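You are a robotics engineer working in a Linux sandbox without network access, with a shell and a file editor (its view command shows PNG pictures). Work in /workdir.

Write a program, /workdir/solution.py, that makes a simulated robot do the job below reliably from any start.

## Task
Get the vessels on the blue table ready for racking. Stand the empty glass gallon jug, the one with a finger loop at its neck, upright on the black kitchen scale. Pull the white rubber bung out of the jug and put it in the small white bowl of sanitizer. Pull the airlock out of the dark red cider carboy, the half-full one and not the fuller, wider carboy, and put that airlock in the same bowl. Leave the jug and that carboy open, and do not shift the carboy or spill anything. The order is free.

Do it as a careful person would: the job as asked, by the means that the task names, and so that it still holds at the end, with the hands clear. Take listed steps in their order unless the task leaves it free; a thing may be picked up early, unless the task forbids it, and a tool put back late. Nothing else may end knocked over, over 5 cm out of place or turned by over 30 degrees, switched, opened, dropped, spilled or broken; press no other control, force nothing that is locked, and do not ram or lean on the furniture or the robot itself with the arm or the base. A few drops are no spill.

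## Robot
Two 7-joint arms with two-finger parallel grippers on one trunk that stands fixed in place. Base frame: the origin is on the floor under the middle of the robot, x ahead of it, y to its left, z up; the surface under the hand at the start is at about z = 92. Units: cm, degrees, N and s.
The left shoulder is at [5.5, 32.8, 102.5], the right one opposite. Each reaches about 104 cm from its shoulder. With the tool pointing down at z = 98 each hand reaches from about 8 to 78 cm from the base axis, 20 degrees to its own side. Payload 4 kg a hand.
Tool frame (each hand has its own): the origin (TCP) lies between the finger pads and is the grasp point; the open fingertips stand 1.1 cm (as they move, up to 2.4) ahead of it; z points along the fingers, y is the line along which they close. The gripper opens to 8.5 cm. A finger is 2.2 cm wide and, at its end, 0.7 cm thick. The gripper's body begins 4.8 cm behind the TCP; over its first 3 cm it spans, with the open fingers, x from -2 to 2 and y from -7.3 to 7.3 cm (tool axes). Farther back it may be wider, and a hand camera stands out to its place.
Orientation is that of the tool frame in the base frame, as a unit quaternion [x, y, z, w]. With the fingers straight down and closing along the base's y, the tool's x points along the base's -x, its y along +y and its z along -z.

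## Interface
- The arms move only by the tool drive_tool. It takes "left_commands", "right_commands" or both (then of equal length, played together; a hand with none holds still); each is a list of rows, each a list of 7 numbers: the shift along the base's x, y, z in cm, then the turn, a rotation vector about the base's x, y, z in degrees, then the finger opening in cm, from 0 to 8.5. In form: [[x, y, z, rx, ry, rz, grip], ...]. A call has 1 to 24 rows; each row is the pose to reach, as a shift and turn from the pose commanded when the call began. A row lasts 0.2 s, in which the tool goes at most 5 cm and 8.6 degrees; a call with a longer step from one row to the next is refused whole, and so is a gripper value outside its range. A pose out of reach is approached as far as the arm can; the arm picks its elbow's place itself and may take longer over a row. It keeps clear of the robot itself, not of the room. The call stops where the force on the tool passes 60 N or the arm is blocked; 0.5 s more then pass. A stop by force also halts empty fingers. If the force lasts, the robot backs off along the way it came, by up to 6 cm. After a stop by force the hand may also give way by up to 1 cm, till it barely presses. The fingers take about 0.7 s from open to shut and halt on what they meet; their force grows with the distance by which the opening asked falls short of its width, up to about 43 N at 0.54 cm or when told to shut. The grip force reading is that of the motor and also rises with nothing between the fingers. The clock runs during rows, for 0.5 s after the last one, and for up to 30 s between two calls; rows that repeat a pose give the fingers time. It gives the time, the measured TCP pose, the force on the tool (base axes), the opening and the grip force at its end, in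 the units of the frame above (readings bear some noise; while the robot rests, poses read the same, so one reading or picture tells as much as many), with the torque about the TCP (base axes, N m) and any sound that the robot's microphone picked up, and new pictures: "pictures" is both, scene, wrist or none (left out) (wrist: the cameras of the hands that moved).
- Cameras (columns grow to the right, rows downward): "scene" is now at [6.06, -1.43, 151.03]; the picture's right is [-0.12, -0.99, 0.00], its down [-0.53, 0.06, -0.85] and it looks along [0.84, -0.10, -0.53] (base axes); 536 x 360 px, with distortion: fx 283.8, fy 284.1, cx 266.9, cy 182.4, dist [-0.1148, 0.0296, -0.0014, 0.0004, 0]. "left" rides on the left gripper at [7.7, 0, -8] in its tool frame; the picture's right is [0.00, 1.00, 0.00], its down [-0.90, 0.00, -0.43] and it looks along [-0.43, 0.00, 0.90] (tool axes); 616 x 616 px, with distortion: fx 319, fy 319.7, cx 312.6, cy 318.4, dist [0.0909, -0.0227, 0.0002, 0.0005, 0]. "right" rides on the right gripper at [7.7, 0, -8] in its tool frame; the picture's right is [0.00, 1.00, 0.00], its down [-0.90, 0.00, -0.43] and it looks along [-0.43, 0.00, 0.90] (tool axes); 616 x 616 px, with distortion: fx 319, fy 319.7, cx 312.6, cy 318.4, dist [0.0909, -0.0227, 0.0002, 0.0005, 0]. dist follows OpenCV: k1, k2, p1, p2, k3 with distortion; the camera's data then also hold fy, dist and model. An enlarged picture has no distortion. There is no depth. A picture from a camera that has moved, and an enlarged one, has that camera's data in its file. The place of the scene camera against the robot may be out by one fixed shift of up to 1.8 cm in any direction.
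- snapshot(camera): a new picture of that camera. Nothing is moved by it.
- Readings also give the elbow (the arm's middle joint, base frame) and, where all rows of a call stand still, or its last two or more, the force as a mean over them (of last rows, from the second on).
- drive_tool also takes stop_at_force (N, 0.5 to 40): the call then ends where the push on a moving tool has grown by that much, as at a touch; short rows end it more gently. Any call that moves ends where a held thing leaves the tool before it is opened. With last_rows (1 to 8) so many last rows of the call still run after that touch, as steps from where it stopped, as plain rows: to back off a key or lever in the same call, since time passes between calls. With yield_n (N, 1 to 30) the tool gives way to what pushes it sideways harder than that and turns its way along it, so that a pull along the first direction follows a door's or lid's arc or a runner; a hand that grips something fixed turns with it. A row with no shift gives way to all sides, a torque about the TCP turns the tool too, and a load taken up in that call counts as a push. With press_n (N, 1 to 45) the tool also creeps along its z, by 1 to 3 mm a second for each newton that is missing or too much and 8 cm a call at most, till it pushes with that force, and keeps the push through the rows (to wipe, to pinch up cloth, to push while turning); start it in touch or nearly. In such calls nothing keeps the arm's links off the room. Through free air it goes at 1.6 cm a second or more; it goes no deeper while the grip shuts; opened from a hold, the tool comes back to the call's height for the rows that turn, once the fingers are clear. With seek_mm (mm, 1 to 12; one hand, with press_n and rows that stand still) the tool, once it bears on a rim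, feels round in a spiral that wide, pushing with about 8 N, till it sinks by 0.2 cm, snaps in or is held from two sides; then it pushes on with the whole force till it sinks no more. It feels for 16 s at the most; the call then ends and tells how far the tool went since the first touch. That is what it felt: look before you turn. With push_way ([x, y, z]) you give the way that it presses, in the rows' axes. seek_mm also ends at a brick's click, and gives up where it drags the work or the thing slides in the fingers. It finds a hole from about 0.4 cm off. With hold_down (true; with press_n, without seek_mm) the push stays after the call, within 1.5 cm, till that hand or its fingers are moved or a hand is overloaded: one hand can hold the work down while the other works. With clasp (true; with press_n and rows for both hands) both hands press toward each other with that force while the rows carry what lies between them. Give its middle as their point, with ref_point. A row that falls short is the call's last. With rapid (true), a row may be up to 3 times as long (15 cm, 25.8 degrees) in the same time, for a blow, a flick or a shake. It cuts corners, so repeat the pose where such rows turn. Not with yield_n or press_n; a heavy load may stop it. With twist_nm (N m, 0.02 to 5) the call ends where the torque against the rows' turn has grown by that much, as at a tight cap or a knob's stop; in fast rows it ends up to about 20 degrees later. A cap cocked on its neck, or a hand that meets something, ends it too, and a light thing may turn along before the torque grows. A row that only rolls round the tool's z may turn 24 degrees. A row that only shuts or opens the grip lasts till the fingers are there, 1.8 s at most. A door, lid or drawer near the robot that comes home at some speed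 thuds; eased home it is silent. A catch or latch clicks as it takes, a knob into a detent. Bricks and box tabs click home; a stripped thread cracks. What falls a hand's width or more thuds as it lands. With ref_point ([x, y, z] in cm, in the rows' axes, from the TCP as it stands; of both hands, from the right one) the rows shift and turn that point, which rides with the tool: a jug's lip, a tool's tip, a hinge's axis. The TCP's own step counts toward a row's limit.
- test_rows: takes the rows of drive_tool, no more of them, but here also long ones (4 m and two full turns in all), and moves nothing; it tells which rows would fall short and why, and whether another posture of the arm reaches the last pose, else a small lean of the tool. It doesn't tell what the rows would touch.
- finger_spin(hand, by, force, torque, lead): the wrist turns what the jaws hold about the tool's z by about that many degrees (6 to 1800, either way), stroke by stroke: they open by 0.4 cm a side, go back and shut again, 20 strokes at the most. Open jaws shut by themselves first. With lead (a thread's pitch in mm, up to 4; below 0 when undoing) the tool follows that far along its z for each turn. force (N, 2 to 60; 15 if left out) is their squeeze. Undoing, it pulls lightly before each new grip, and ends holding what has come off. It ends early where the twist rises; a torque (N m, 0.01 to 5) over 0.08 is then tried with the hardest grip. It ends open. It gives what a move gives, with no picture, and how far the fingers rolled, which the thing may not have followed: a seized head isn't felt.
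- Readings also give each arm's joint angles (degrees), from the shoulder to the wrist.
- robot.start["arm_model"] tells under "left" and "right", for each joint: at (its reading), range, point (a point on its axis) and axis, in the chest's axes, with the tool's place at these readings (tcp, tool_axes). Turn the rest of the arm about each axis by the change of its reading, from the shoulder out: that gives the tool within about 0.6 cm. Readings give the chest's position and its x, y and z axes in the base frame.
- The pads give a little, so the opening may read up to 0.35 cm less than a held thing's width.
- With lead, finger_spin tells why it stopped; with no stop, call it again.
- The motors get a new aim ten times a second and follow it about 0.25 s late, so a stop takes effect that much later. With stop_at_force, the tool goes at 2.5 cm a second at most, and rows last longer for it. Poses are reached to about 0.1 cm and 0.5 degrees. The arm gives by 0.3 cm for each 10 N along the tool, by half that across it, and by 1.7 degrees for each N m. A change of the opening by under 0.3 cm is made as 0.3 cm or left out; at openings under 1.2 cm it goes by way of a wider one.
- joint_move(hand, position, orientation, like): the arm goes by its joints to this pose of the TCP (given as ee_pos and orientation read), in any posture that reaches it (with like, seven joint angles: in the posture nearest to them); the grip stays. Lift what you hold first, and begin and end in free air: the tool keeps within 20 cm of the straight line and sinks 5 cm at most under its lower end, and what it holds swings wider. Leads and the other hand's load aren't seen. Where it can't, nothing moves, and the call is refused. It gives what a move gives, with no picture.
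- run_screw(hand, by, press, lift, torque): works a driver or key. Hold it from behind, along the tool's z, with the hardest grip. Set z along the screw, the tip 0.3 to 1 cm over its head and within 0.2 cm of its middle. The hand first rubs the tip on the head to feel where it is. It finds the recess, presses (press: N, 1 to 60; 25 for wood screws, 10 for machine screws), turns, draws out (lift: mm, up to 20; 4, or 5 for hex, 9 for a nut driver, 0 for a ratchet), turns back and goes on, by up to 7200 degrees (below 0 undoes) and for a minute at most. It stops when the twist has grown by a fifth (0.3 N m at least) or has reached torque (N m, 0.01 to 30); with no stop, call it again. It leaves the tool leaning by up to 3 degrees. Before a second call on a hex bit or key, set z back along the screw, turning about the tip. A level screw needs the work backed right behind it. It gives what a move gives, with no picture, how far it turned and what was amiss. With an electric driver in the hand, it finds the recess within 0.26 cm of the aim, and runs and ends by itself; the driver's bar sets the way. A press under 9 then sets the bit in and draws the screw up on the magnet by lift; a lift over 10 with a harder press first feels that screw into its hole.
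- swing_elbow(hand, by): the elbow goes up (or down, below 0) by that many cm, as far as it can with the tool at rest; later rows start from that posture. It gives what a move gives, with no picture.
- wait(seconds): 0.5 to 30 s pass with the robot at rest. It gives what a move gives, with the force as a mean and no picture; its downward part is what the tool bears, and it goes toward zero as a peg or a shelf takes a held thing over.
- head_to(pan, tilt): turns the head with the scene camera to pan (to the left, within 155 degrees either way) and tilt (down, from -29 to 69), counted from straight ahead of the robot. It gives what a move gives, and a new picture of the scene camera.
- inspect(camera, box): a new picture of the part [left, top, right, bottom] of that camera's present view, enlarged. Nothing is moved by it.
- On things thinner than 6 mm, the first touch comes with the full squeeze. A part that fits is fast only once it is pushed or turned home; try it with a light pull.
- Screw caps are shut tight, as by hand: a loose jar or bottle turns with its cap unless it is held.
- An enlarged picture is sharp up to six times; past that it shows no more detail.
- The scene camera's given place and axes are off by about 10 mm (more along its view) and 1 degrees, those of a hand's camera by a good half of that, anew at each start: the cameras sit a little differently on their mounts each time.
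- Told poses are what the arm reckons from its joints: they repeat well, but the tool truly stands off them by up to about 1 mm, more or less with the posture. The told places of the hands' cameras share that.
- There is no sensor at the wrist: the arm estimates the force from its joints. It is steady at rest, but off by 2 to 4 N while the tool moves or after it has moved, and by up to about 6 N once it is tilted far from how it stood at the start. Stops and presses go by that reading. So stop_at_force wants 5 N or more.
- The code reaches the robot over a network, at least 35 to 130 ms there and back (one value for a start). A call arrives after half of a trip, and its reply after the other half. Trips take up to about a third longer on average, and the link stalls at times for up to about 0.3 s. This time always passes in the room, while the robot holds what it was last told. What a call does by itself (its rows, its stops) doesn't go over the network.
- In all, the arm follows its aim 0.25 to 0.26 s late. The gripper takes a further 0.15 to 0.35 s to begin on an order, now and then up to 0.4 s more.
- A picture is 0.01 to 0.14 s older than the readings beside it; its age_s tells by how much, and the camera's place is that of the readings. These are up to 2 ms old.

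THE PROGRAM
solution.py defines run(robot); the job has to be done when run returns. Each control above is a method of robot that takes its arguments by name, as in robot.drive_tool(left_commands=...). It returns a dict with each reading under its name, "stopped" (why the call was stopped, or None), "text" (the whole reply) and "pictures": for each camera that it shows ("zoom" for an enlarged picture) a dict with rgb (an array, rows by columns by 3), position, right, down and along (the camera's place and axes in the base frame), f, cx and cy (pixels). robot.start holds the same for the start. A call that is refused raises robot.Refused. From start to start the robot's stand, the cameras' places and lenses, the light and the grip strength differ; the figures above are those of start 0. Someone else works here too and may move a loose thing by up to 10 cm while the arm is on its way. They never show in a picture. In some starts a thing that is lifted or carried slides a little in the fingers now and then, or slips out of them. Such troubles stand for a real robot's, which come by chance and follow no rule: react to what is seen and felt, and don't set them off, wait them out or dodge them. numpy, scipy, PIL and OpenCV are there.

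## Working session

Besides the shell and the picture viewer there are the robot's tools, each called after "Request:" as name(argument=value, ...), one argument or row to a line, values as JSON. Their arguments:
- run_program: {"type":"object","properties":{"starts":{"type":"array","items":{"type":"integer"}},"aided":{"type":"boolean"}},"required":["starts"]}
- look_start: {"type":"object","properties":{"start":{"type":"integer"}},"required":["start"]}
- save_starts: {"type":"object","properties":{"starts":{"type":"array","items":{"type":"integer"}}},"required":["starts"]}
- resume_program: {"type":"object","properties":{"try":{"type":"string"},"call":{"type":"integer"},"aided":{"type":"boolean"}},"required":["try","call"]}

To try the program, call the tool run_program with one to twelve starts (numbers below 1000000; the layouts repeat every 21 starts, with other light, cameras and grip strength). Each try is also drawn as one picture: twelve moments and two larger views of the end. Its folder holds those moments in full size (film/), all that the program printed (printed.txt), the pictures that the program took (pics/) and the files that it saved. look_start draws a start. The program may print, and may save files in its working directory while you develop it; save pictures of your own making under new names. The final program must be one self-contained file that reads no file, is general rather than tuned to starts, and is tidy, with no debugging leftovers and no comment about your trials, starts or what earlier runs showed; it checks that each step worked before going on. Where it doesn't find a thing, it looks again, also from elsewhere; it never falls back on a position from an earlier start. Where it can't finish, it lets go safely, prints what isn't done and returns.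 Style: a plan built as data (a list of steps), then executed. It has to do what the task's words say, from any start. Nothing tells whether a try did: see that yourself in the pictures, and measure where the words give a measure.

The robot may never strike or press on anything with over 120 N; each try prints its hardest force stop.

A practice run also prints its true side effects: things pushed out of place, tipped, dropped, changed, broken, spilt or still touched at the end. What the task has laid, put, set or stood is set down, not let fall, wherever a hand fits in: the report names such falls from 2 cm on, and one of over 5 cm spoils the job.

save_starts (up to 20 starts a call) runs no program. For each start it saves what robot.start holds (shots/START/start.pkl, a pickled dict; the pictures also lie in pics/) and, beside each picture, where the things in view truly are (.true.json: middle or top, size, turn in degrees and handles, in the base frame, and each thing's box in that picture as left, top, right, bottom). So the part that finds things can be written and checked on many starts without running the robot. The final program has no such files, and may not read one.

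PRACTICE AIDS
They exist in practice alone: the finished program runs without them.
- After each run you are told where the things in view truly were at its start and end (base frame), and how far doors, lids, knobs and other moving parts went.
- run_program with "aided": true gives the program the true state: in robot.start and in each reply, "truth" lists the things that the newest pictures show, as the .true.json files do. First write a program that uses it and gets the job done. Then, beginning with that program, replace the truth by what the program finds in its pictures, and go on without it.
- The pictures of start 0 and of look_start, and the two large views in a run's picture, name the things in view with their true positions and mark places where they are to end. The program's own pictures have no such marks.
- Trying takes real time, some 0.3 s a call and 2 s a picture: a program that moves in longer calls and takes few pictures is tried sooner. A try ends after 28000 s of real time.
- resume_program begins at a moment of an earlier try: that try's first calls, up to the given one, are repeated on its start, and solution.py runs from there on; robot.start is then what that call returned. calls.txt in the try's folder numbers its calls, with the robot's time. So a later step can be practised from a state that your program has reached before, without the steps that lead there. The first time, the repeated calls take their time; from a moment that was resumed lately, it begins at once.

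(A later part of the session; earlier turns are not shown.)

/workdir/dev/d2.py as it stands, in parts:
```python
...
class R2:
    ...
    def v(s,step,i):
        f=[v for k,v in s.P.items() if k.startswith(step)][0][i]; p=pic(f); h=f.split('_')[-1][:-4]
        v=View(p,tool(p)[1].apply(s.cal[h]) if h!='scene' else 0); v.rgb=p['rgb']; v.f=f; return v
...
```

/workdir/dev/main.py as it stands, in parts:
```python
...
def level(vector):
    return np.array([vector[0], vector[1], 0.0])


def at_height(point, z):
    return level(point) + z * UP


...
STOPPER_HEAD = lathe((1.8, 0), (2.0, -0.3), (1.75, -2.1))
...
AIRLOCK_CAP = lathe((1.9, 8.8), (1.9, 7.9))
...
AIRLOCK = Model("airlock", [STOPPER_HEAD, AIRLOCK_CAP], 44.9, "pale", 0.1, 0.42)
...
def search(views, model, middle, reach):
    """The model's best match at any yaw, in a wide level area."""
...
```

```bash
cd /workdir && sed -n 450,900p dev/main.py
```

```text
        self.opening = opening
        self.play(self.rows(np.zeros(3), 2))
        self.held_width = self.width if opening == 0 else 0.0

    def feel(self):
        """If the fingers have moved on what they hold, shut them to learn what is left."""
        if self.holding and abs(self.width - self.held_width) > 0.25:
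            self.set_opening(0)

    def grip(self, width, leeway=0.5):
        """Shut the fingers, and open them again unless they hold something of this width."""
        opening = self.opening
        self.set_opening(0)
        felt = self.width
        if abs(felt - width) > leeway:
            self.set_opening(opening)
            raise Setback(f"the {self.name} fingers shut to {felt} cm instead of {width} cm")
        self.taken_from = self.position, self.rotation

    def release(self):
        """Stop bearing or pressing the standing thing in the hand, then open the fingers."""
        if self.holding:
            self.drive(self.rows(-ARM_GIVE * self.load * UP, 4))
            self.set_opening(self.OPEN)

    def put_back(self):
        """Set what the hand holds down where it last stood, and let go."""
        position, rotation = self.taken_from
        if norm(level(position - self.position)) > 2:
            height = max(position[2] + 7, TRAVEL_HEIGHT)
            self.move(at_height(self.position, height), rotation)
            self.move(at_height(position, height), step=3)
        if self.position[2] > position[2] + 4:
            self.move(position + 4 * UP, step=2)
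        self.touch_down(5.5, force=7)
        self.release()


# ---------------------------------------------------------------- the job

def neck_grasp(place, pitch=10):
    """How the right hand holds the jug at a place: within reach, and with its wrist bent."""
    return pointing(67 + bearing(place - RIGHT_SHOULDER) / 2, pitch)


class Job:
    """The steps. Each checks its outcome and can be begun again after a setback."""

    def __init__(self, robot):
        self.link = Link(robot)
        self.left, self.right = Arm(self.link, "left"), Arm(self.link, "right")
        self.arms = {"right": self.right, "left": self.left}
        self.airlock_yaws = cycle(AIRLOCK_LOOKOUTS)
        self.seen = {}          # the newest Sighting of each model
        self.carrier = {}       # the arm that took each plug
        self.in_tool = {}       # the middle of each held plug, in its hand's frame

    # ---- keeping track of things

    def lookouts(self, model):
        """Views from one place after another. Small things need two views from a hand."""
        if model.grain > 0.25:
            for pan, tilt in HEAD_LOOKOUTS:
                yield [View(self.link.call("head_to", pan=pan, tilt=tilt)["pictures"]["scene"])]
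        for lookout, arm in product(HAND_LOOKOUTS, self.arms.values()):
            if not arm.holding:
                arm.park()
                position, rotation = arm.lookout_pose(lookout)
                views = []
                for aside in (8 * arm.side, 0):
                    arm.move(position + rotation.apply([0, aside, 0]), rotation)
                    views.append(arm.look())
                arm.park()
                yield views

    def find(self, model):
        """Where a thing was last seen; failing that, look for it all over the table."""
        if model not in self.seen:
            for views in self.lookouts(model):
                sighting = search(views, model, at_height(WORKSPACE, TABLE + model.height),
                                  WORKSPACE_REACH)
                if sighting.score >= model.least_score:
                    self.seen[model] = sighting
                    break
            else:
                raise Unseen(f"the {model.name} is nowhere to be seen")
        return self.seen[model].place

    def expect(self, model, place):
        self.seen[model] = Sighting(0.0, place)

    def track(self, model, view):
        """Find a thing anew round where it was last seen; gives how far from there it is."""
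        expected = self.find(model)
        sighting = search([view], model, expected, (8, 8))
        if sighting.score < model.least_score:
            del self.seen[model]
            raise Unseen(f"the {model.name} is not where it was expected")
        self.seen[model] = sighting
        return norm(sighting.place - expected)

    def home_in(self, arm, model, stations):
        """Near a thing by (offset, rotation) stations and measure its place from all of them.

        If it turns out to have moved, begin again at the first station.
        """
        views = []
        for _ in range(3 * len(stations)):
            offset, rotation = stations[len(views)]
            arm.move(self.find(model) + offset, rotation)
            view = arm.look()
            stayed = self.track(model, view) < (1.5 if views else 4.0)
            views = views + [view] if stayed else []
            if len(views) == len(stations):
                _, place, yaw = self.seen[model]
                return fit(views, model, place, (1, 1, len(views) - 1), yaw).place
        raise Setback(f"the {model.name} does not stay in one place")

    def raise_hand(self, hand):
        """Draw a hand back from the table, turn its camera forward and calibrate that."""
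        arm = self.arms[hand]
        if arm.position[2] < TRAVEL_HEIGHT - 5:
            arm.move(arm.position + [-5, 0, 7])
            arm.move(np.array([36, 36 * arm.side, TRAVEL_HEIGHT - 1]), pointing(180, 117))
        arm.swing(*arm.lookout_pose())
        arm.calibrate()

    # ---- the scale

    def watch_scale(self):
        """Post the left hand where it sees the scale and is out of the jug's way."""
        self.home_in(self.left, SCALE, [(np.array([-12, 25, 34]), pointing(-62, 28))])

    def see_display(self):
        view = self.left.look()
        self.track(SCALE, view)
        _, middle, axis = self.seen[SCALE]
        ends = [fit([view], DISPLAY, middle + DISPLAY_OFFSET * heading(yaw), (1, 1, 0), yaw)
                for yaw in (axis, axis + 180)]
        return view, best(ends)

    def see_pan(self):
        """The middle of the scale's pan, which lies toward the end without the display."""
        _, display = self.see_display()
        offset = PAN_OFFSET if display.score >= DISPLAY.least_score else 0
        return self.find(SCALE) + offset * heading(display.yaw)

    def check_scale(self):
        """The display must show a number of several digits, not the zero of an empty pan."""
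        self.watch_scale()
        view, display = self.see_display()
        self.left.park()
        if writing_length(view, display) < LOADED_WRITING:
            raise Setback("the scale does not show the jug's weight")

    # ---- the jug

    def top_of_held_jug(self):
        return measure_held(self.right, BUNG, self.right.position + NECK_BELOW_TOP * UP)

    def jug_has_slid(self, top):
        return norm(top - NECK_BELOW_TOP * UP - self.right.position) > ALLOWED_SLIDE

    def grip_neck(self, top):
        self.right.release()
        self.right.move(top - NECK_BELOW_TOP * UP, step=2)
        self.right.grip(NECK_WIDTH)

    def grip_jug(self):
        """Take the jug by its neck, unless the hand still has it."""
        arm = self.right
        if arm.holding:
            return
        if arm.opening == 0:    # it slipped out, so look under the hand first
            on_scale = norm(level(arm.position - self.find(SCALE))) < 7
            foot = at_height(arm.position, TABLE + on_scale * SCALE.height)
            self.expect(BUNG, foot + BUNG.height * UP)
            arm.set_opening(Arm.OPEN)
        if arm.position[2] < TRAVEL_HEIGHT - 5:
            arm.move(arm.position - 7 * along(arm.rotation), step=2)
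        place = self.find(BUNG)
        before = -NECK_BELOW_TOP * UP - 8 * along(neck_grasp(place))
        stations = [(before + 11 * UP, neck_grasp(place, 27)), (before, neck_grasp(place))]
        self.grip_neck(self.home_in(arm, BUNG, stations))

    def hoist_jug(self):
        """Bring the jug's foot well above the bowl's rim; gives where its top then is."""
        top = self.top_of_held_jug()
        rise = TABLE + BOWL.height + RIM_CLEARANCE + BUNG.height - top[2]
        if rise < 1:
            return top
        self.right.move(self.right.position + rise * UP, step=1.5)
        return self.top_of_held_jug()

    def set_jug_down(self, top, spot):
        """Lower the jug onto a spot till that bears it; take it anew if it has slid."""
        arm = self.right
        goal = spot + BUNG.height * UP
        gap = np.clip(top[2] - goal[2], 0, 3.5)
        arm.move(arm.position + goal - top + gap * UP, step=2)
        arm.touch_down(gap + 3, force=20)
        top = self.top_of_held_jug()
        if abs(top[2] - goal[2]) > 1.3:
            raise Setback("the jug does not stand at the height that it should")
        arm.taken_from = arm.position, arm.rotation
        self.expect(BUNG, at_height(top, goal[2]))
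        if self.jug_has_slid(top):
            self.grip_neck(self.find(BUNG))

    def lift_jug(self):
        top = self.hoist_jug()
        if self.jug_has_slid(top):
            self.set_jug_down(top, at_height(top, self.find(BUNG)[2] - BUNG.height))
            self.hoist_jug()

    def stand_jug_on_scale(self):
        arm = self.right
        pan = self.see_pan()
        self.hoist_jug()
        start, goal = arm.position, at_height(pan, arm.position[2])
        carboy = at_height(self.find(CARBOY), start[2])
        nearest = min(np.linspace(start, goal), key=lambda point: norm(point - carboy))
        if norm(nearest - carboy) < CARBOY_BERTH:
            detour = carboy + (CARBOY_BERTH + 1) * unit(nearest - carboy)
            arm.move(detour, neck_grasp(detour), step=3)
        arm.move(goal, neck_grasp(goal), step=3)
        if self.track(SCALE, self.left.look()) > 1.5:
            raise Setback("the scale has moved")
        self.set_jug_down(self.top_of_held_jug(), pan)

    def release_jug(self):
        self.right.release()
        self.right.park()

    # ---- the bung and the airlock

    def grip_plug(self, plug, arm, stations):
        """Take a plug in its vessel's mouth. False if it came out earlier and was dropped."""
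        if arm.holding:
            return True
        arm.opening = Arm.OPEN
        try:
            place = self.home_in(arm, plug.seated, stations)
        except Unseen:
            if plug in self.carrier:
                return False
            raise
        arm.opening = plug.width + 2.5
        arm.move(place + plug.hold, step=1.5)
        arm.grip(plug.width)
        self.carrier[plug] = arm
        return True

    def lift_out(self, plug):
        """Lift a loosened plug clear of its vessel and see how it sits in the fingers."""
        arm = self.carrier[plug]
        arm.move(arm.taken_from[0] + 8 * UP, step=1)
        place = measure_held(arm, plug.seated, arm.position - plug.hold)
        self.in_tool[plug] = arm.rotation.inv().apply(place + plug.middle * UP - arm.position)

    def ease_bung_out(self):
        """Pull the bung up little by little while the right hand keeps the jug down."""
        left, right = self.left, self.right
        neck_height = right.taken_from[0][2]
        seated = left.taken_from[0][2] - neck_height
        for _ in range(16):
            sink = 1.3 * max(0, right.position[2] - neck_height)
            reply = self.link.call("drive_tool", left_commands=left.rows(0.4 * UP, 2),
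                                   right_commands=right.rows(-sink * UP, 2))
            left.feel()
            if not left.holding:
                raise Setback("the fingers slipped off the bung")
            if "pop" in reply["text"] or left.position[2] - right.position[2] > seated + 1.5:
                return
            if reply["stopped"]:
                break
        raise Setback("the bung does not come loose")

    def pull_bung(self):
        neck = self.right.taken_from[0]
        self.expect(BUNG, at_height(neck, TABLE + SCALE.height + BUNG.height))
        station = BUNG_PLUG.hold - 7 * along(BUNG_GRASP), BUNG_GRASP
        if self.grip_plug(BUNG_PLUG, self.left, [station]):
            self.ease_bung_out()
            self.lift_out(BUNG_PLUG)

    def pull_airlock(self):
        arm, hold = self.right, AIRLOCK_PLUG.hold
        if not arm.holding:
            arm.park()
            self.seen.pop(CARBOY, None)
            self.expect(AIRLOCK, self.find(CARBOY) + AIRLOCK.height * UP)
        yaw = next(self.airlock_yaws)
        stations = [(hold - 20 * along(pointing(yaw, 8)), pointing(yaw, 14)),
                    (hold - 8 * along(AIRLOCK_GRASP), AIRLOCK_GRASP)]
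        if self.grip_plug(AIRLOCK_PLUG, arm, stations):
            self.expect(CARBOY, at_height(arm.position, TABLE))
            arm.move(arm.position + 1.5 * UP, step=0.25)
            self.lift_out(AIRLOCK_PLUG)

    def hover_over_bowl(self, plug, *offsets):
        """Travel level till near the bowl, then sink toward it; gives the middle of its rim."""
        arm = self.carrier[plug]
        way = level(self.find(BOWL) - arm.position)
        if norm(way) > 15:
            arm.move(arm.position + way - 12 * unit(way))
        overview = 16 * UP - 7 * unit(level(along(plug.laying)))
        return self.home_in(arm, BOWL, [(offset, plug.laying) for offset in (overview, *offsets)])

    def lies_in_bowl(self, plug):
        """Whether the bowl holds a white stopper for each plug pulled so far."""
        rim = self.hover_over_bowl(plug)
        return count_stoppers(self.carrier[plug].look(), rim) >= len(self.carrier)

    def put_in_bowl(self, plug):
        if not self.carrier[plug].holding:
            self.park(plug)
            if self.lies_in_bowl(plug):
                return
            self.pick_up_fallen(plug)
        arm = self.carrier[plug]
        rest = plug.spot - plug.laying.apply(self.in_tool[plug])
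        rest = rest + self.hover_over_bowl(plug, at_height(rest, 7))
        arm.move(rest + 2.5 * UP, step=2)
        arm.touch_down(6.5, force=6)
        if arm.position[2] > rest[2] + 1.5:
            raise Setback(f"the {plug.seated.name} does not come to rest in the bowl")
        arm.set_opening(arm.width + 1.1)
        arm.move(arm.position + 9 * UP, step=2)
        if not self.lies_in_bowl(plug):
            raise Unseen(f"the {plug.seated.name} is not seen in the bowl")

    def park(self, plug):
        self.carrier[plug].park()

    # ---- mishaps

    def clearance(self, route, rotation):
        """The least gap between the hand on this route and the vessels, the jug on the scale."""
        vessels = [(self.find(CARBOY), 12, 34), (self.find(CARBOY), 4, 43),
                   (self.find(SCALE), 9.5, 33), (self.find(BOWL), 7.5, 7.5)]
        path = np.vstack([np.linspace(a, b, 20) for a, b in zip(route, route[1:])])
        points = (path[:, None] + rotation.apply(HAND_HULL)).reshape(-1, 3)
        return min(np.maximum(norm(points[:, :2] - axis[:2], axis=1) - radius,
                              points[:, 2] - TABLE - height).min()
                   for axis, radius, height in vessels)

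    def pick_up_fallen(self, plug):
        """Take a dropped plug from the table, with the hand and the grasp that have room."""
        self.park(plug)
        self.seen.pop(plug.fallen, None)
        place = self.find(plug.fallen)
        options = []
        for arm, grasp in product(self.arms.values(), plug.fallen_grasps):
            rotation = spin(self.seen[plug.fallen].yaw) * grasp
            free_air = np.array([38, 46 * arm.side, TABLE + 20])
            room = self.clearance([free_air, place + 12 * UP, place], rotation)
            if room > 0:
                options.append((min(room, 2) - norm(place - free_air) / 20,
                                arm, rotation, free_air))
        if not options:
            raise Setback(f"there is no room to get at the {plug.fallen.name}")
        _, arm, rotation, free_air = max(options, key=lambda option: option[0])
        arm.swing(free_air, rotation)
        try:
            place = self.home_in(arm, plug.fallen, [(12 * UP, rotation)])
            arm.opening = plug.width + 3
            arm.move(at_height(place, TABLE + 2.7), step=1.5)
            arm.grip(plug.width, leeway=1.3)
            self.carrier[plug] = arm
            self.in_tool[plug] = rotation.inv().apply(place - arm.position)
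        finally:
            arm.move(at_height(arm.position, TABLE + 14), step=2)
            arm.move(free_air)
            arm.swing(*arm.lookout_pose())

    def settle(self):
        """After a setback, let things come to rest and feel what the hands still hold."""
        self.link.call("wait", seconds=1.5)
        for arm in self.arms.values():
            arm.feel()

    def let_go(self):
        for arm in (self.left, self.right):
            try:
                if arm.holding:
                    arm.put_back()
                arm.park()
            except Setback as setback:
                print(f"Could not clear the {arm.name} hand: {setback}.")


# ---------------------------------------------------------------- the plan

class Step(NamedTuple):
    goal: str
    action: Callable
    arguments: tuple = ()
    mend: Optional[Callable] = None     # comes first whenever the step is begun again


PLAN = [
    Step("raise the right hand", Job.raise_hand, ("right",)),
    Step("raise the left hand", Job.raise_hand, ("left",)),
    Step("find the cider carboy", Job.find, (CARBOY,)),
    Step("find the bowl", Job.find, (BOWL,)),
    Step("find the scale", Job.watch_scale),
    Step("take the jug by its neck", Job.grip_jug),
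    Step("lift the jug", Job.lift_jug, mend=Job.grip_jug),
    Step("stand the jug on the scale", Job.stand_jug_on_scale, mend=Job.grip_jug),
    Step("pull the bung out of the jug", Job.pull_bung),
    Step("let go of the jug", Job.release_jug),
    Step("put the bung in the bowl", Job.put_in_bowl, (BUNG_PLUG,)),
    Step("take the hand away from the bung", Job.park, (BUNG_PLUG,)),
    Step("pull the airlock out of the carboy", Job.pull_airlock),
    Step("put the airlock in the bowl", Job.put_in_bowl, (AIRLOCK_PLUG,)),
    Step("take the hand away from the airlock", Job.park, (AIRLOCK_PLUG,)),
    Step("see that the scale still bears the jug", Job.check_scale),
]


def carry_out(job, step):
    for attempt in range(ATTEMPTS):
        try:
            if attempt:
                job.settle()
                if step.mend:
                    step.mend(job)
            step.action(job, *step.arguments)
            return True
        except Setback as setback:
            print(f"Could not yet {step.goal}: {setback}.")
    return False


def run(robot):
    job = Job(robot)
    for index, step in enumerate(PLAN):
        if not carry_out(job, step):
            job.let_go()
            print("Not done:", "; ".join(undone.goal for undone in PLAN[index:]))
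            return
    print("Done: the jug stands on the scale; the bung and the airlock are in the bowl.")
```

```bash
cd /workdir && cat dev/shim.py dev/inj.py dev/mk.py dev/d2.py dev/ed.py dev/sm.py; ls runs | tail -40
```

```text
# ======== dev shim
import time as _t
_LOG=open('log.txt','w')
def _log(*a): print(*a,file=_LOG); _LOG.flush()
_SH={'gallon jug with bung':'jug','kitchen scale pan':'pan','red cider carboy':'carboy','airlock':'airlock','weighing bowl':'bowl','rubber bung':'bung','kitchen scale':'scale'}
_call=Link.call; _T={}; _N=[0]; _HOOK=[]
def _c(self,control,**a):
    for h in list(_HOOK): h(self,control,a)
    o=_call(self,control,**a); _N[0]+=1; r=self.readings
    hs=[h for h in('left','right') if h+'_commands' in a or a.get('hand')==h]
    x=[l[:90] for l in o['text'].split('\n') if l and not l.startswith(('left','right','chest','head pan','time_s','taken','stopped'))]
    _log(f"#{_N[0]} t={r['time_s']} {control[:5]}",a.get('camera',''),(o['stopped'] or '')[-50:],x or '',*[f"{h[0]}{r[h+'_ee_pos']} F{r[h+'_force']} w{r[h+'_width']} q{np.round(r[h+'_joint angles']).astype(int).tolist()}".replace(', ',',') for h in hs])
    for t in o.get('truth',[]):
        n=_SH.get(t['name'])
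        if n and _T.get(n)!=t: _T[n]=t; _log('      T',n,t.get('centre',t.get('top')),t.get('yaw'),t.get('tilt'),t.get('foot_top_z'))
    return o
Link.call=_c
_fit,_search=fit,search; _in=[0]; _L=[]
def fit(views,model,*a,**k):
    s=_fit(views,model,*a,**k); _L.append(s)
    if not _in[0]: _log('   fit',model.name.replace(' ','_'),len(views),'%.2f'%s.score,np.round(s.place,2).tolist(),s.yaw)
    return s
def search(views,model,*a,**k):
    _in[0]=1; s=_search(views,model,*a,**k); _in[0]=0
    _log('   search',model.name.replace(' ','_'),len(views),'%.2f'%s.score,np.round(s.place,2).tolist(),s.yaw); return s
_mh=measure_held
def measure_held(arm,model,e):
    _in[0]=1; _L.clear()
    try: return _mh(arm,model,e)
    finally:
        _in[0]=0; s=best(_L); _log('   held',arm.name,model.name.replace(' ','_'),'%.2f'%s.score,np.round(s.place-e,2).tolist())
_cs=count_stoppers
def count_stoppers(v,rim):
    _in[0]=1; _L.clear(); n=_cs(v,rim); _in[0]=0; _log('   count',n,sorted({round(s.score,2) for s in _L if norm(level(s.place-rim))<5.2})); return n
_wl=writing_length
def writing_length(*a):
    x=_wl(*a); _log('   writing',round(x,2)); return x
_cal=Arm.calibrate
def _k(self):
    _cal(self); _log('   cal',self.name,np.round(self.camera_error,3).tolist())
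Arm.calibrate=_k
_co=carry_out; _STEP=[None]; _JOB=[None]
def carry_out(job,step):
    _log('==',step.goal); _STEP[0]=step.goal; _JOB[0]=job; return _co(job,step)

# ======== injection (dev)
def _raw(link,h,d=(0,0,0),g=0,n=None,rv=(0,0,0)):
    d=np.array(d,float); rv=np.array(rv,float); n=n or max(1,ceil(norm(d)/3),ceil(norm(rv)/8))
    return _call(link,'drive_tool',**{h+'_commands':[[*map(float,d*(i+1)/n),*map(float,rv*(i+1)/n),g] for i in range(n)]})
def _drop(h,d=(0,0,0),rv=(0,0,0)):
    def f(link):
        if norm(d): _raw(link,h,d,rv=rv)
        _raw(link,h,g=6); _raw(link,h,g=0); _log('   !! dropped'); _JOB[0].arms[h].feel(); raise Setback('INJECTED drop')
    return f
def _belief(model,d):
    def f(link):
        j=_JOB[0]; s=j.seen[globals()[model]]; j.seen[globals()[model]]=s._replace(place=s.place+[*d,0]); _log('   !! belief')
    return f
def _fail(link):
    global ATTEMPTS
    class X(Exception): pass
    _log('   !! give up'); _JOB[0].let_go(); raise SystemExit
_run=run
def run(robot):
    st=_F[round(robot.start['pictures']['scene']['f'],1),round(robot.start['pictures']['left']['f'],1)]
    for step,k,act in _SC.get(st,[]):
        def mk(step,k,act):
            n=[0]
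            def hook(link,control,a):
                if control=='drive_tool' and _STEP[0].startswith(step):
                    n[0]+=1
                    if (k(_JOB[0]) if callable(k) else n[0]==k): _HOOK.remove(hook); act(link)
            return hook
        _HOOK.append(mk(step,k,act))
    try: _run(robot)
    except SystemExit: print('gave up on purpose')
import pickle,sys
F={}
for i in range(20):
    p=pickle.load(open(f'/workdir/shots/{i}/start.pkl','rb'))['pictures']; F[round(p['scene']['f'],1),round(p['left']['f'],1)]=i
R=lambda f:open('/workdir/dev/'+f).read()
open('/workdir/solution.py','w').write(R('main.py')+R('shim.py')+R('inj.py')+f'_F={F}\n'+sys.stdin.read())
import json,glob,re,sys,numpy as np
from PIL import Image
from data import pic,tool
from main import *
sys.path.insert(0,'/workdir'); from mont import mont
class R2:
    def __init__(s,d):
        s.d=d; s.cal={}; s.P={}; step=None
        files=[f for f in sorted(glob.glob(d+'/pics/*.png')) if '/000_' not in f]; i=0
        for l in open(d+'/log.txt'):
            if l.startswith('=='): step=l[3:].strip()
            m=re.match(r'\s+cal (\w+) (.*)',l)
            if m: s.cal[m[1]]=eval(m[2])
            if re.match(r'#\d+ t=\S+ (snaps|head_)',l): s.P.setdefault(step,[]).append(files[i]); i+=1
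    def v(s,step,i):
        f=[v for k,v in s.P.items() if k.startswith(step)][0][i]; p=pic(f); h=f.split('_')[-1][:-4]
        v=View(p,tool(p)[1].apply(s.cal[h]) if h!='scene' else 0); v.rgb=p['rgb']; v.f=f; return v
def draw(v,clouds,z=.7):
    uv=np.vstack([v.project(v.outline(c)[0]) for c in clouds])
    c=(uv.max(0)+uv.min(0))/2; h=np.ptp(uv,axis=0).max()*z; k=200/h
    im=cv2.warpAffine(v.rgb,np.array([[k,0,200-k*c[0]],[0,k,200-k*c[1]]]),(400,400),flags=cv2.INTER_CUBIC)
    for u in ((uv-c)*k+200)[::2]: cv2.circle(im,tuple(np.round(u).astype(int).tolist()),1,(255,0,0),-1)
    return Image.fromarray(im)
def ed(*pairs,f='/workdir/dev/main.py'):
    s=open(f).read()
    for a,b in zip(pairs[::2],pairs[1::2]):
        assert s.count(a)==1,(s.count(a),a)
        s=s.replace(a,b)
    open(f,'w').write(s)
import sys,re,glob,collections,numpy as np
S=collections.defaultdict(list)
for d in sys.argv[1:]:
    step=None; L=open(d+'/log.txt').read().split('\n'); st=d.split('start')[-1]
    for i,l in enumerate(L):
        if l.startswith('=='): step=l[3:18]; n=collections.Counter()
        m=re.match(r'\s+(search|held) (\S+ \S+) (\d\.\d\d) (\[.*\])',l)
        if m:
            n[m[2]]+=1; S[step,m[1]+' '+m[2]+' #%d'%min(n[m[2]],3)].append((float(m[3]),st))
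            if m[1]=='held': S[step,'slide z'].append((eval(m[4])[2],st))
        m=re.match(r'\s+writing (.*)',l)
        if m: S[step,'writing'].append((float(m[1]),st))
        m=re.match(r'\s+count (\d) (.*)',l)
        if m: S[step,'count'].append((int(m[1]),st)); S[step,'count low'].append((min([x for x in eval(m[2]) if x>.38]+[9]),st)); S[step,'count false'].append((max([x for x in eval(m[2]) if x<=.38]+[0]),st))
        m=re.search(r'tool got\s+.(\[.*?\]) F(\[.*?\])',l)
        if m: S[step,'touch z'].append((eval(m[1])[2],st))
for k,v in S.items(): print('%-16s %-32s n=%-3d %.2f(%s) %.2f %.2f(%s)'%(*k,len(v),*min(v),np.median([x[0] for x in v]),*max(v)))
010_start17
010_start18
010_start19
010_start20
010_start21
010_start22
010_start23
010_start24
010_start25
011_start10
011_start12
011_start21
012_start12
012_start21
012_start26
012_start27
012_start28
012_start29
013_start12
013_start26
013_start29
013_start30
014_start0
014_start1
014_start2
014_start3
014_start4
014_start5
015_start31
015_start32
015_start33
015_start34
015_start35
015_start36
015_start37
015_start38
015_start39
015_start40
015_start41
015_start42
```

```bash
cd /workdir && python3 dev/sm.py runs/015* ; grep -A14 "== pull the airlock" runs/015_start41/log.txt | cut -c1-170
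```

```text
find the cider   search half-full_carboy 1 #1     n=12  0.72(39) 0.82 0.89(36)
find the bowl    search bowl 1 #1                 n=12  0.77(39) 0.87 0.90(38)
find the scale   search scale 1 #1                n=12  0.78(38) 0.89 0.91(42)
find the scale   search scale 1 #2                n=12  0.71(38) 0.84 0.93(33)
take the jug by  search jug's_bung 2 #1           n=12  0.93(42) 0.96 0.98(32)
take the jug by  search jug's_bung 1 #1           n=12  0.97(36) 0.98 0.99(34)
take the jug by  search jug's_bung 1 #2           n=12  0.95(36) 0.96 0.98(34)
lift the jug     held right jug's_bung #1         n=12  0.84(32) 0.86 0.88(40)
lift the jug     slide z                          n=24  -0.36(39) 0.01 0.08(36)
lift the jug     held right jug's_bung #2         n=12  0.89(32) 0.91 0.93(41)
stand the jug o  search scale 1 #1                n=12  0.72(38) 0.85 0.93(33)
stand the jug o  held right jug's_bung #1         n=12  0.89(32) 0.91 0.93(41)
stand the jug o  slide z                          n=36  -1.41(39) -0.15 0.04(36)
stand the jug o  search scale 1 #2                n=12  0.75(38) 0.82 0.89(33)
stand the jug o  held right jug's_bung #2         n=12  0.86(39) 0.91 0.93(41)
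stand the jug o  touch z                          n=12  121.86(41) 122.03 122.97(39)
stand the jug o  held right jug's_bung #3         n=12  0.79(39) 0.92 0.95(36)
pull the bung o  search jug's_bung 1 #1           n=12  0.95(42) 0.99 1.00(37)
pull the bung o  held left jug's_bung #1          n=12  0.69(37) 0.77 0.87(41)
pull the bung o  slide z                          n=12  -1.70(39) -1.02 -0.04(40)
put the bung in  search bowl 1 #1                 n=12  0.71(41) 0.82 0.96(38)
put the bung in  search bowl 1 #2                 n=12  0.76(42) 0.81 0.87(38)
put the bung in  touch z                          n=12  96.65(33) 96.91 97.03(41)
put the bung in  search bowl 1 #3                 n=12  0.93(42) 0.95 0.96(39)
put the bung in  count                            n=12  1.00(31) 1.00 1.00(42)
put the bung in  count low                        n=12  0.96(35) 0.97 0.98(42)
put the bung in  count false                      n=12  0.11(37) 0.15 0.17(41)
pull the airloc  search half-full_carboy 1 #1     n=12  0.73(39) 0.82 0.89(36)
pull the airloc  search airlock 1 #1              n=12  0.63(41) 0.72 0.81(32)
pull the airloc  search airlock 1 #2              n=12  0.42(41) 0.60 0.68(33)
pull the airloc  held right airlock #1            n=12  0.41(36) 0.50 0.54(33)
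pull the airloc  slide z                          n=12  -0.31(42) -0.15 0.01(41)
put the airlock  search bowl 1 #1                 n=12  0.61(36) 0.66 0.67(38)
put the airlock  search bowl 1 #2                 n=12  0.48(36) 0.55 0.61(38)
put the airlock  touch z                          n=12  98.54(39) 98.69 98.86(32)
put the airlock  search bowl 1 #3                 n=12  0.84(40) 0.93 0.95(39)
put the airlock  count                            n=12  2.00(31) 2.00 2.00(42)
put the airlock  count low                        n=12  0.75(36) 0.81 0.84(34)
put the airlock  count false                      n=12  0.28(39) 0.33 0.35(42)
see that the sc  search scale 1 #1                n=12  0.73(41) 0.81 0.86(33)
see that the sc  search scale 1 #2                n=12  0.73(41) 0.81 0.85(37)
see that the sc  writing                          n=12  4.80(38) 4.90 5.00(40)
pull the airloc  search half-full_carboy 1 #2     n=1   0.75(41) 0.75 0.75(41)
pull the airloc  search airlock 1 #3              n=2   0.44(41) 0.53 0.62(41)
== pull the airlock out of the carboy
#66 t=112.3 head_   
   search half-full_carboy 1 0.75 [79.1, -2.9, 92.0] 0
#67 t=115.7 drive    r[65.33,-17.3,143.04] F[2.1,0.1,-1.3] w8.47 q[-45,18,-55,65,-42,49,57]
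#68 t=115.7 snaps right  
   search airlock 1 0.63 [76.38, -1.55, 136.9] 0
#69 t=118.3 drive    r[69.47,-5.16,142.23] F[3.4,-4.0,-1.7] w8.47 q[7,13,-19,66,-4,26,8]
#70 t=118.3 snaps right  
   search airlock 1 0.42 [76.24, -1.0, 136.9] 0
#71 t=120.7 wait   
#72 t=122.5 drive    r[60.96,-9.6,144.69] F[1.7,-1.0,-1.2] w8.47 q[-3,0,-21,76,-21,30,20]
#73 t=125.5 drive    r[44.95,-48.06,134.04] F[2.3,-0.8,0.1] w8.47 q[-34,9,31,68,-62,109,86]
#74 t=126.6 head_   
   search half-full_carboy 1 0.75 [79.1, -2.9, 92.0] 0
#75 t=129.5 drive    r[61.93,-12.83,143.01] F[2.0,-2.1,-2.1] w8.47 q[0,0,-9,79,-40,33,40]
```

```bash
cd /workdir && cat dev/data.py; ls runs/015_start41 runs/015_start41/pics | head -80; cat runs/015_start41/printed.txt
```

```text
import json,glob,re,numpy as np,sys
from PIL import Image
from vis import *
sys.path.insert(0,'/workdir'); from mont import mont
np.set_printoptions(precision=2,suppress=True,linewidth=200,floatmode='fixed',sign=' ')
def pic(f):
    p=json.load(open(f.replace('.png','.json'))); p['rgb']=np.array(Image.open(f).convert('RGB')); return p
a=np.radians(25.4); CT=np.array([[0,1,0],[-np.cos(a),0,-np.sin(a)],[-np.sin(a),0,np.cos(a)]])
def tool(p):
    R=Rotation.from_matrix(np.array([p['right'],p['down'],p['along']]).T@CT); return np.array(p['position'])-R.apply([7.7,0,-7.95]),R
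def truth(d):
    T={}
    for l in open(d+'/log.txt'):
        m=re.match(r'\s+T (\w+) (\[.*?\])',l)
        if m: T.setdefault(m[1],np.array(eval(m[2])))
    return T
def draw(v,clouds,box=None):
    im=v.rgb.copy(); uv=np.vstack([v.project(v.outline(c)[0] if isinstance(c,np.ndarray) else c[0]) for c in clouds])
    c=(uv.max(0)+uv.min(0))/2; h=np.ptp(uv,axis=0).max()*.7; k=200/h
    im=cv2.warpAffine(im,np.array([[k,0,200-k*c[0]],[0,k,200-k*c[1]]]),(400,400),flags=cv2.INTER_CUBIC)
    for u in (uv-c)*k+200: cv2.circle(im,tuple(np.round(u).astype(int).tolist()),1,(255,0,0),-1)
    return Image.fromarray(im)
class Run:
    def __init__(s,d):
        s.d=d; s.T=truth(d); s.f={h:sorted(glob.glob(f'{d}/pics/*_{h}.png')) for h in('left','right','scene')}; s.cal={}; s.q={}
        for h in('left','right'):
            s.cal[h],s.q[h]=calibrate([(View(p),*tool(p),8.5) for p in map(pic,s.f[h][:2])])
    def view(s,h,i):
        p=pic(s.f[h][i]); return View(p,tool(p)[1].apply(s.cal[h]) if h!='scene' else 0)
RUNS=sorted(glob.glob('/workdir/runs/00[789]*')+glob.glob('/workdir/runs/010*')); RUNS=[r for r in RUNS if not r.endswith('15')]
runs/015_start41:
calls.txt
film
film.png
log.txt
pics
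printed.txt
solution.py

runs/015_start41/pics:
000_left.json
000_left.png
000_right.json
000_right.png
000_scene.json
000_scene.png
005_right.json
005_right.png
010_left.json
010_left.png
011_scene.json
011_scene.png
012_scene.json
012_scene.png
013_scene.json
013_scene.png
015_left.json
015_left.png
017_right.json
017_right.png
020_right.json
020_right.png
023_right.json
023_right.png
026_right.json
026_right.png
029_right.json
029_right.png
032_right.json
032_right.png
033_left.json
033_left.png
034_right.json
034_right.png
037_left.json
037_left.png
038_right.json
038_right.png
042_right.json
042_right.png
044_left.json
044_left.png
054_left.json
054_left.png
064_left.json
064_left.png
067_left.json
067_left.png
074_left.json
074_left.png
075_left.json
075_left.png
080_scene.json
080_scene.png
082_right.json
082_right.png
085_right.json
085_right.png
090_scene.json
090_scene.png
092_right.json
092_right.png
094_right.json
094_right.png
100_right.json
100_right.png
104_right.json
104_right.png
106_right.json
106_right.png
Could not yet pull the airlock out of the carboy: the airlock is not where it was expected.
Done: the jug stands on the scale; the bung and the airlock are in the bowl.
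```

```bash
cd /workdir/dev && cat > w1.py <<'E'
from d2 import *
from dataclasses import replace
ims=[]
for d in sorted(glob.glob('../runs/015*')):
    r=R2(d); out=[]
    v0,v1=r.v('pull the airlock',1),r.v('pull the airlock',2)
    L=open(d+'/log.txt').read()
    p=np.array(eval(re.findall(r'fit airlock 2 \S+ (\[.*?\])',L)[-1]))
    for M in (AIRLOCK,replace(AIRLOCK,grain=0.15),replace(AIRLOCK,grain=.2),replace(AIRLOCK,parts=[STOPPER_HEAD]),replace(AIRLOCK,parts=[AIRLOCK_CAP])):
        e=at_height(p,136.9)
        s0,s1=search([v0],M,e,(8,8)),search([v1],M,e,(8,8))
        out.append('%.2f/%.2f (%.1f %.1f)'%(s0.score,s1.score,norm(level(s0.place-p)),norm(level(s1.place-p))))
    print(d[-2:],p,*out)
    if d[-2:] in('41','33','36'):
        ims+= [Image.fromarray(v0.rgb),Image.fromarray(v1.rgb)]
W=Image.new('RGB',(616*3,616*2))
for i,im in enumerate(ims): W.paste(im,(616*(i//2),616*(i%2)))
W.resize((1386,924)).save('../pics/m.png')
E
python3 w1.py
```

```text
31 [ 76.70  -5.92 136.90] 0.76/0.61 (0.1 0.1) 0.77/0.65 (0.1 0.0) 0.81/0.66 (0.1 0.1) 0.76/0.71 (0.2 0.1) 0.79/0.57 (0.2 0.2)
32 [ 76.62  -0.86 136.90] 0.81/0.65 (0.1 0.0) 0.82/0.69 (0.1 0.1) 0.86/0.71 (0.1 0.1) 0.82/0.76 (0.2 0.1) 0.83/0.62 (0.2 0.2)
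33 [ 76.64  -5.79 137.08] 0.67/0.68 (0.5 0.2) 0.69/0.74 (0.4 0.2) 0.76/0.75 (0.5 0.2) 0.79/0.74 (0.3 0.1) 0.71/0.69 (1.2 0.3)
34 [ 76.51  -0.74 137.01] 0.75/0.58 (0.2 0.1) 0.77/0.62 (0.2 0.2) 0.81/0.64 (0.3 0.2) 0.74/0.69 (0.0 0.1) 0.86/0.52 (0.4 0.4)
35 [ 76.49  -0.70 137.04] 0.74/0.57 (0.3 0.2) 0.76/0.65 (0.3 0.2) 0.81/0.68 (0.3 0.3) 0.77/0.70 (0.0 0.1) 0.86/0.65 (0.5 0.5)
36 [ 76.50  -0.86 136.95] 0.70/0.65 (0.1 0.1) 0.72/0.71 (0.1 0.1) 0.77/0.72 (0.2 0.1) 0.78/0.70 (0.1 0.1) 0.69/0.72 (0.4 0.2)
37 [ 76.51  -0.81 137.06] 0.70/0.63 (0.6 0.1) 0.73/0.67 (0.6 0.2) 0.79/0.69 (0.6 0.2) 0.75/0.73 (0.4 0.1) 0.83/0.55 (0.9 0.3)
38 [ 76.49  -0.79 137.04] 0.76/0.59 (0.2 0.2) 0.77/0.64 (0.2 0.2) 0.82/0.66 (0.2 0.3) 0.76/0.69 (0.1 0.1) 0.81/0.58 (0.4 0.4)
39 [ 76.70  -0.90 136.78] 0.80/0.56 (0.4 0.2) 0.83/0.67 (0.4 0.2) 0.87/0.70 (0.3 0.1) 0.84/0.71 (0.3 0.1) 0.77/0.52 (0.4 0.3)
40 [ 76.60  -0.94 137.08] 0.71/0.61 (0.4 0.1) 0.74/0.66 (0.4 0.2) 0.79/0.67 (0.4 0.2) 0.73/0.75 (0.3 0.1) 0.78/0.52 (0.7 0.3)
41 [ 76.75  -0.88 136.55] 0.63/0.42 (0.8 0.5) 0.68/0.53 (0.8 0.5) 0.75/0.59 (0.8 0.4) 0.74/0.64 (0.7 0.3) 0.59/0.41 (1.0 0.7)
42 [ 71.68  -5.85 137.06] 0.63/0.59 (0.7 0.1) 0.66/0.64 (0.7 0.1) 0.75/0.65 (0.7 0.2) 0.69/0.67 (0.4 0.1) 0.80/0.53 (1.1 0.2)
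```

View /workdir/pics/m.png

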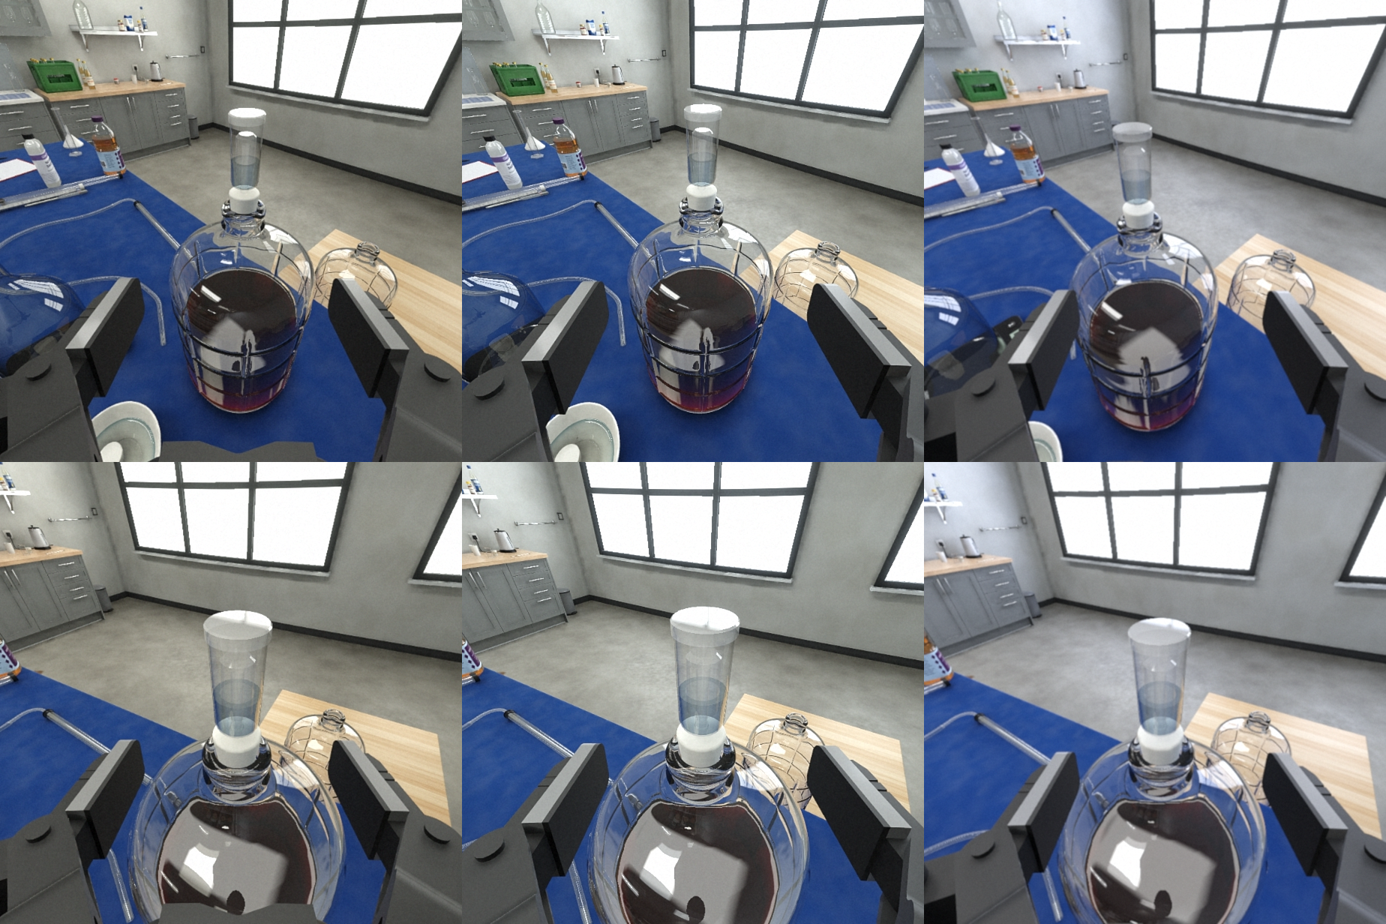

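```bash
cd /workdir/dev && grep -H "search airlock\|held right airlock\|!!" ../runs/014*/log.txt | cut -c1-150
```

```text
../runs/014_start0/log.txt:   !! dropped
../runs/014_start0/log.txt:   !! dropped
../runs/014_start1/log.txt:   !! dropped
../runs/014_start1/log.txt:   search airlock 1 0.68 [76.65, -5.49, 136.9] 0
../runs/014_start1/log.txt:   search airlock 1 0.68 [76.62, -5.7, 136.9] 0
../runs/014_start1/log.txt:   held right airlock 0.51 [0.19, 0.22, -0.15]
../runs/014_start1/log.txt:   !! dropped
../runs/014_start2/log.txt:   !! dropped
../runs/014_start3/log.txt:   search airlock 1 0.71 [71.9, -5.38, 136.9] 0
../runs/014_start3/log.txt:   search airlock 1 0.63 [71.71, -5.74, 136.9] 0
../runs/014_start3/log.txt:   held right airlock 0.48 [0.29, 0.12, -0.3]
../runs/014_start3/log.txt:   !! dropped
../runs/014_start4/log.txt:   !! dropped
../runs/014_start4/log.txt:   search airlock 1 0.70 [76.74, -5.75, 136.9] 0
../runs/014_start4/log.txt:   search airlock 1 0.64 [76.71, -5.84, 136.9] 0
../runs/014_start4/log.txt:   held right airlock 0.53 [0.16, 0.12, -0.09]
../runs/014_start4/log.txt:   !! dropped
../runs/014_start5/log.txt:   !! dropped
../runs/014_start5/log.txt:   search airlock 1 0.74 [77.07, -0.71, 136.9] 0
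../runs/014_start5/log.txt:   search airlock 1 0.62 [76.72, -0.86, 136.9] 0
../runs/014_start5/log.txt:   !! dropped
../runs/014_start5/log.txt:   held right airlock 0.50 [0.39, 0.26, -1.83]
```

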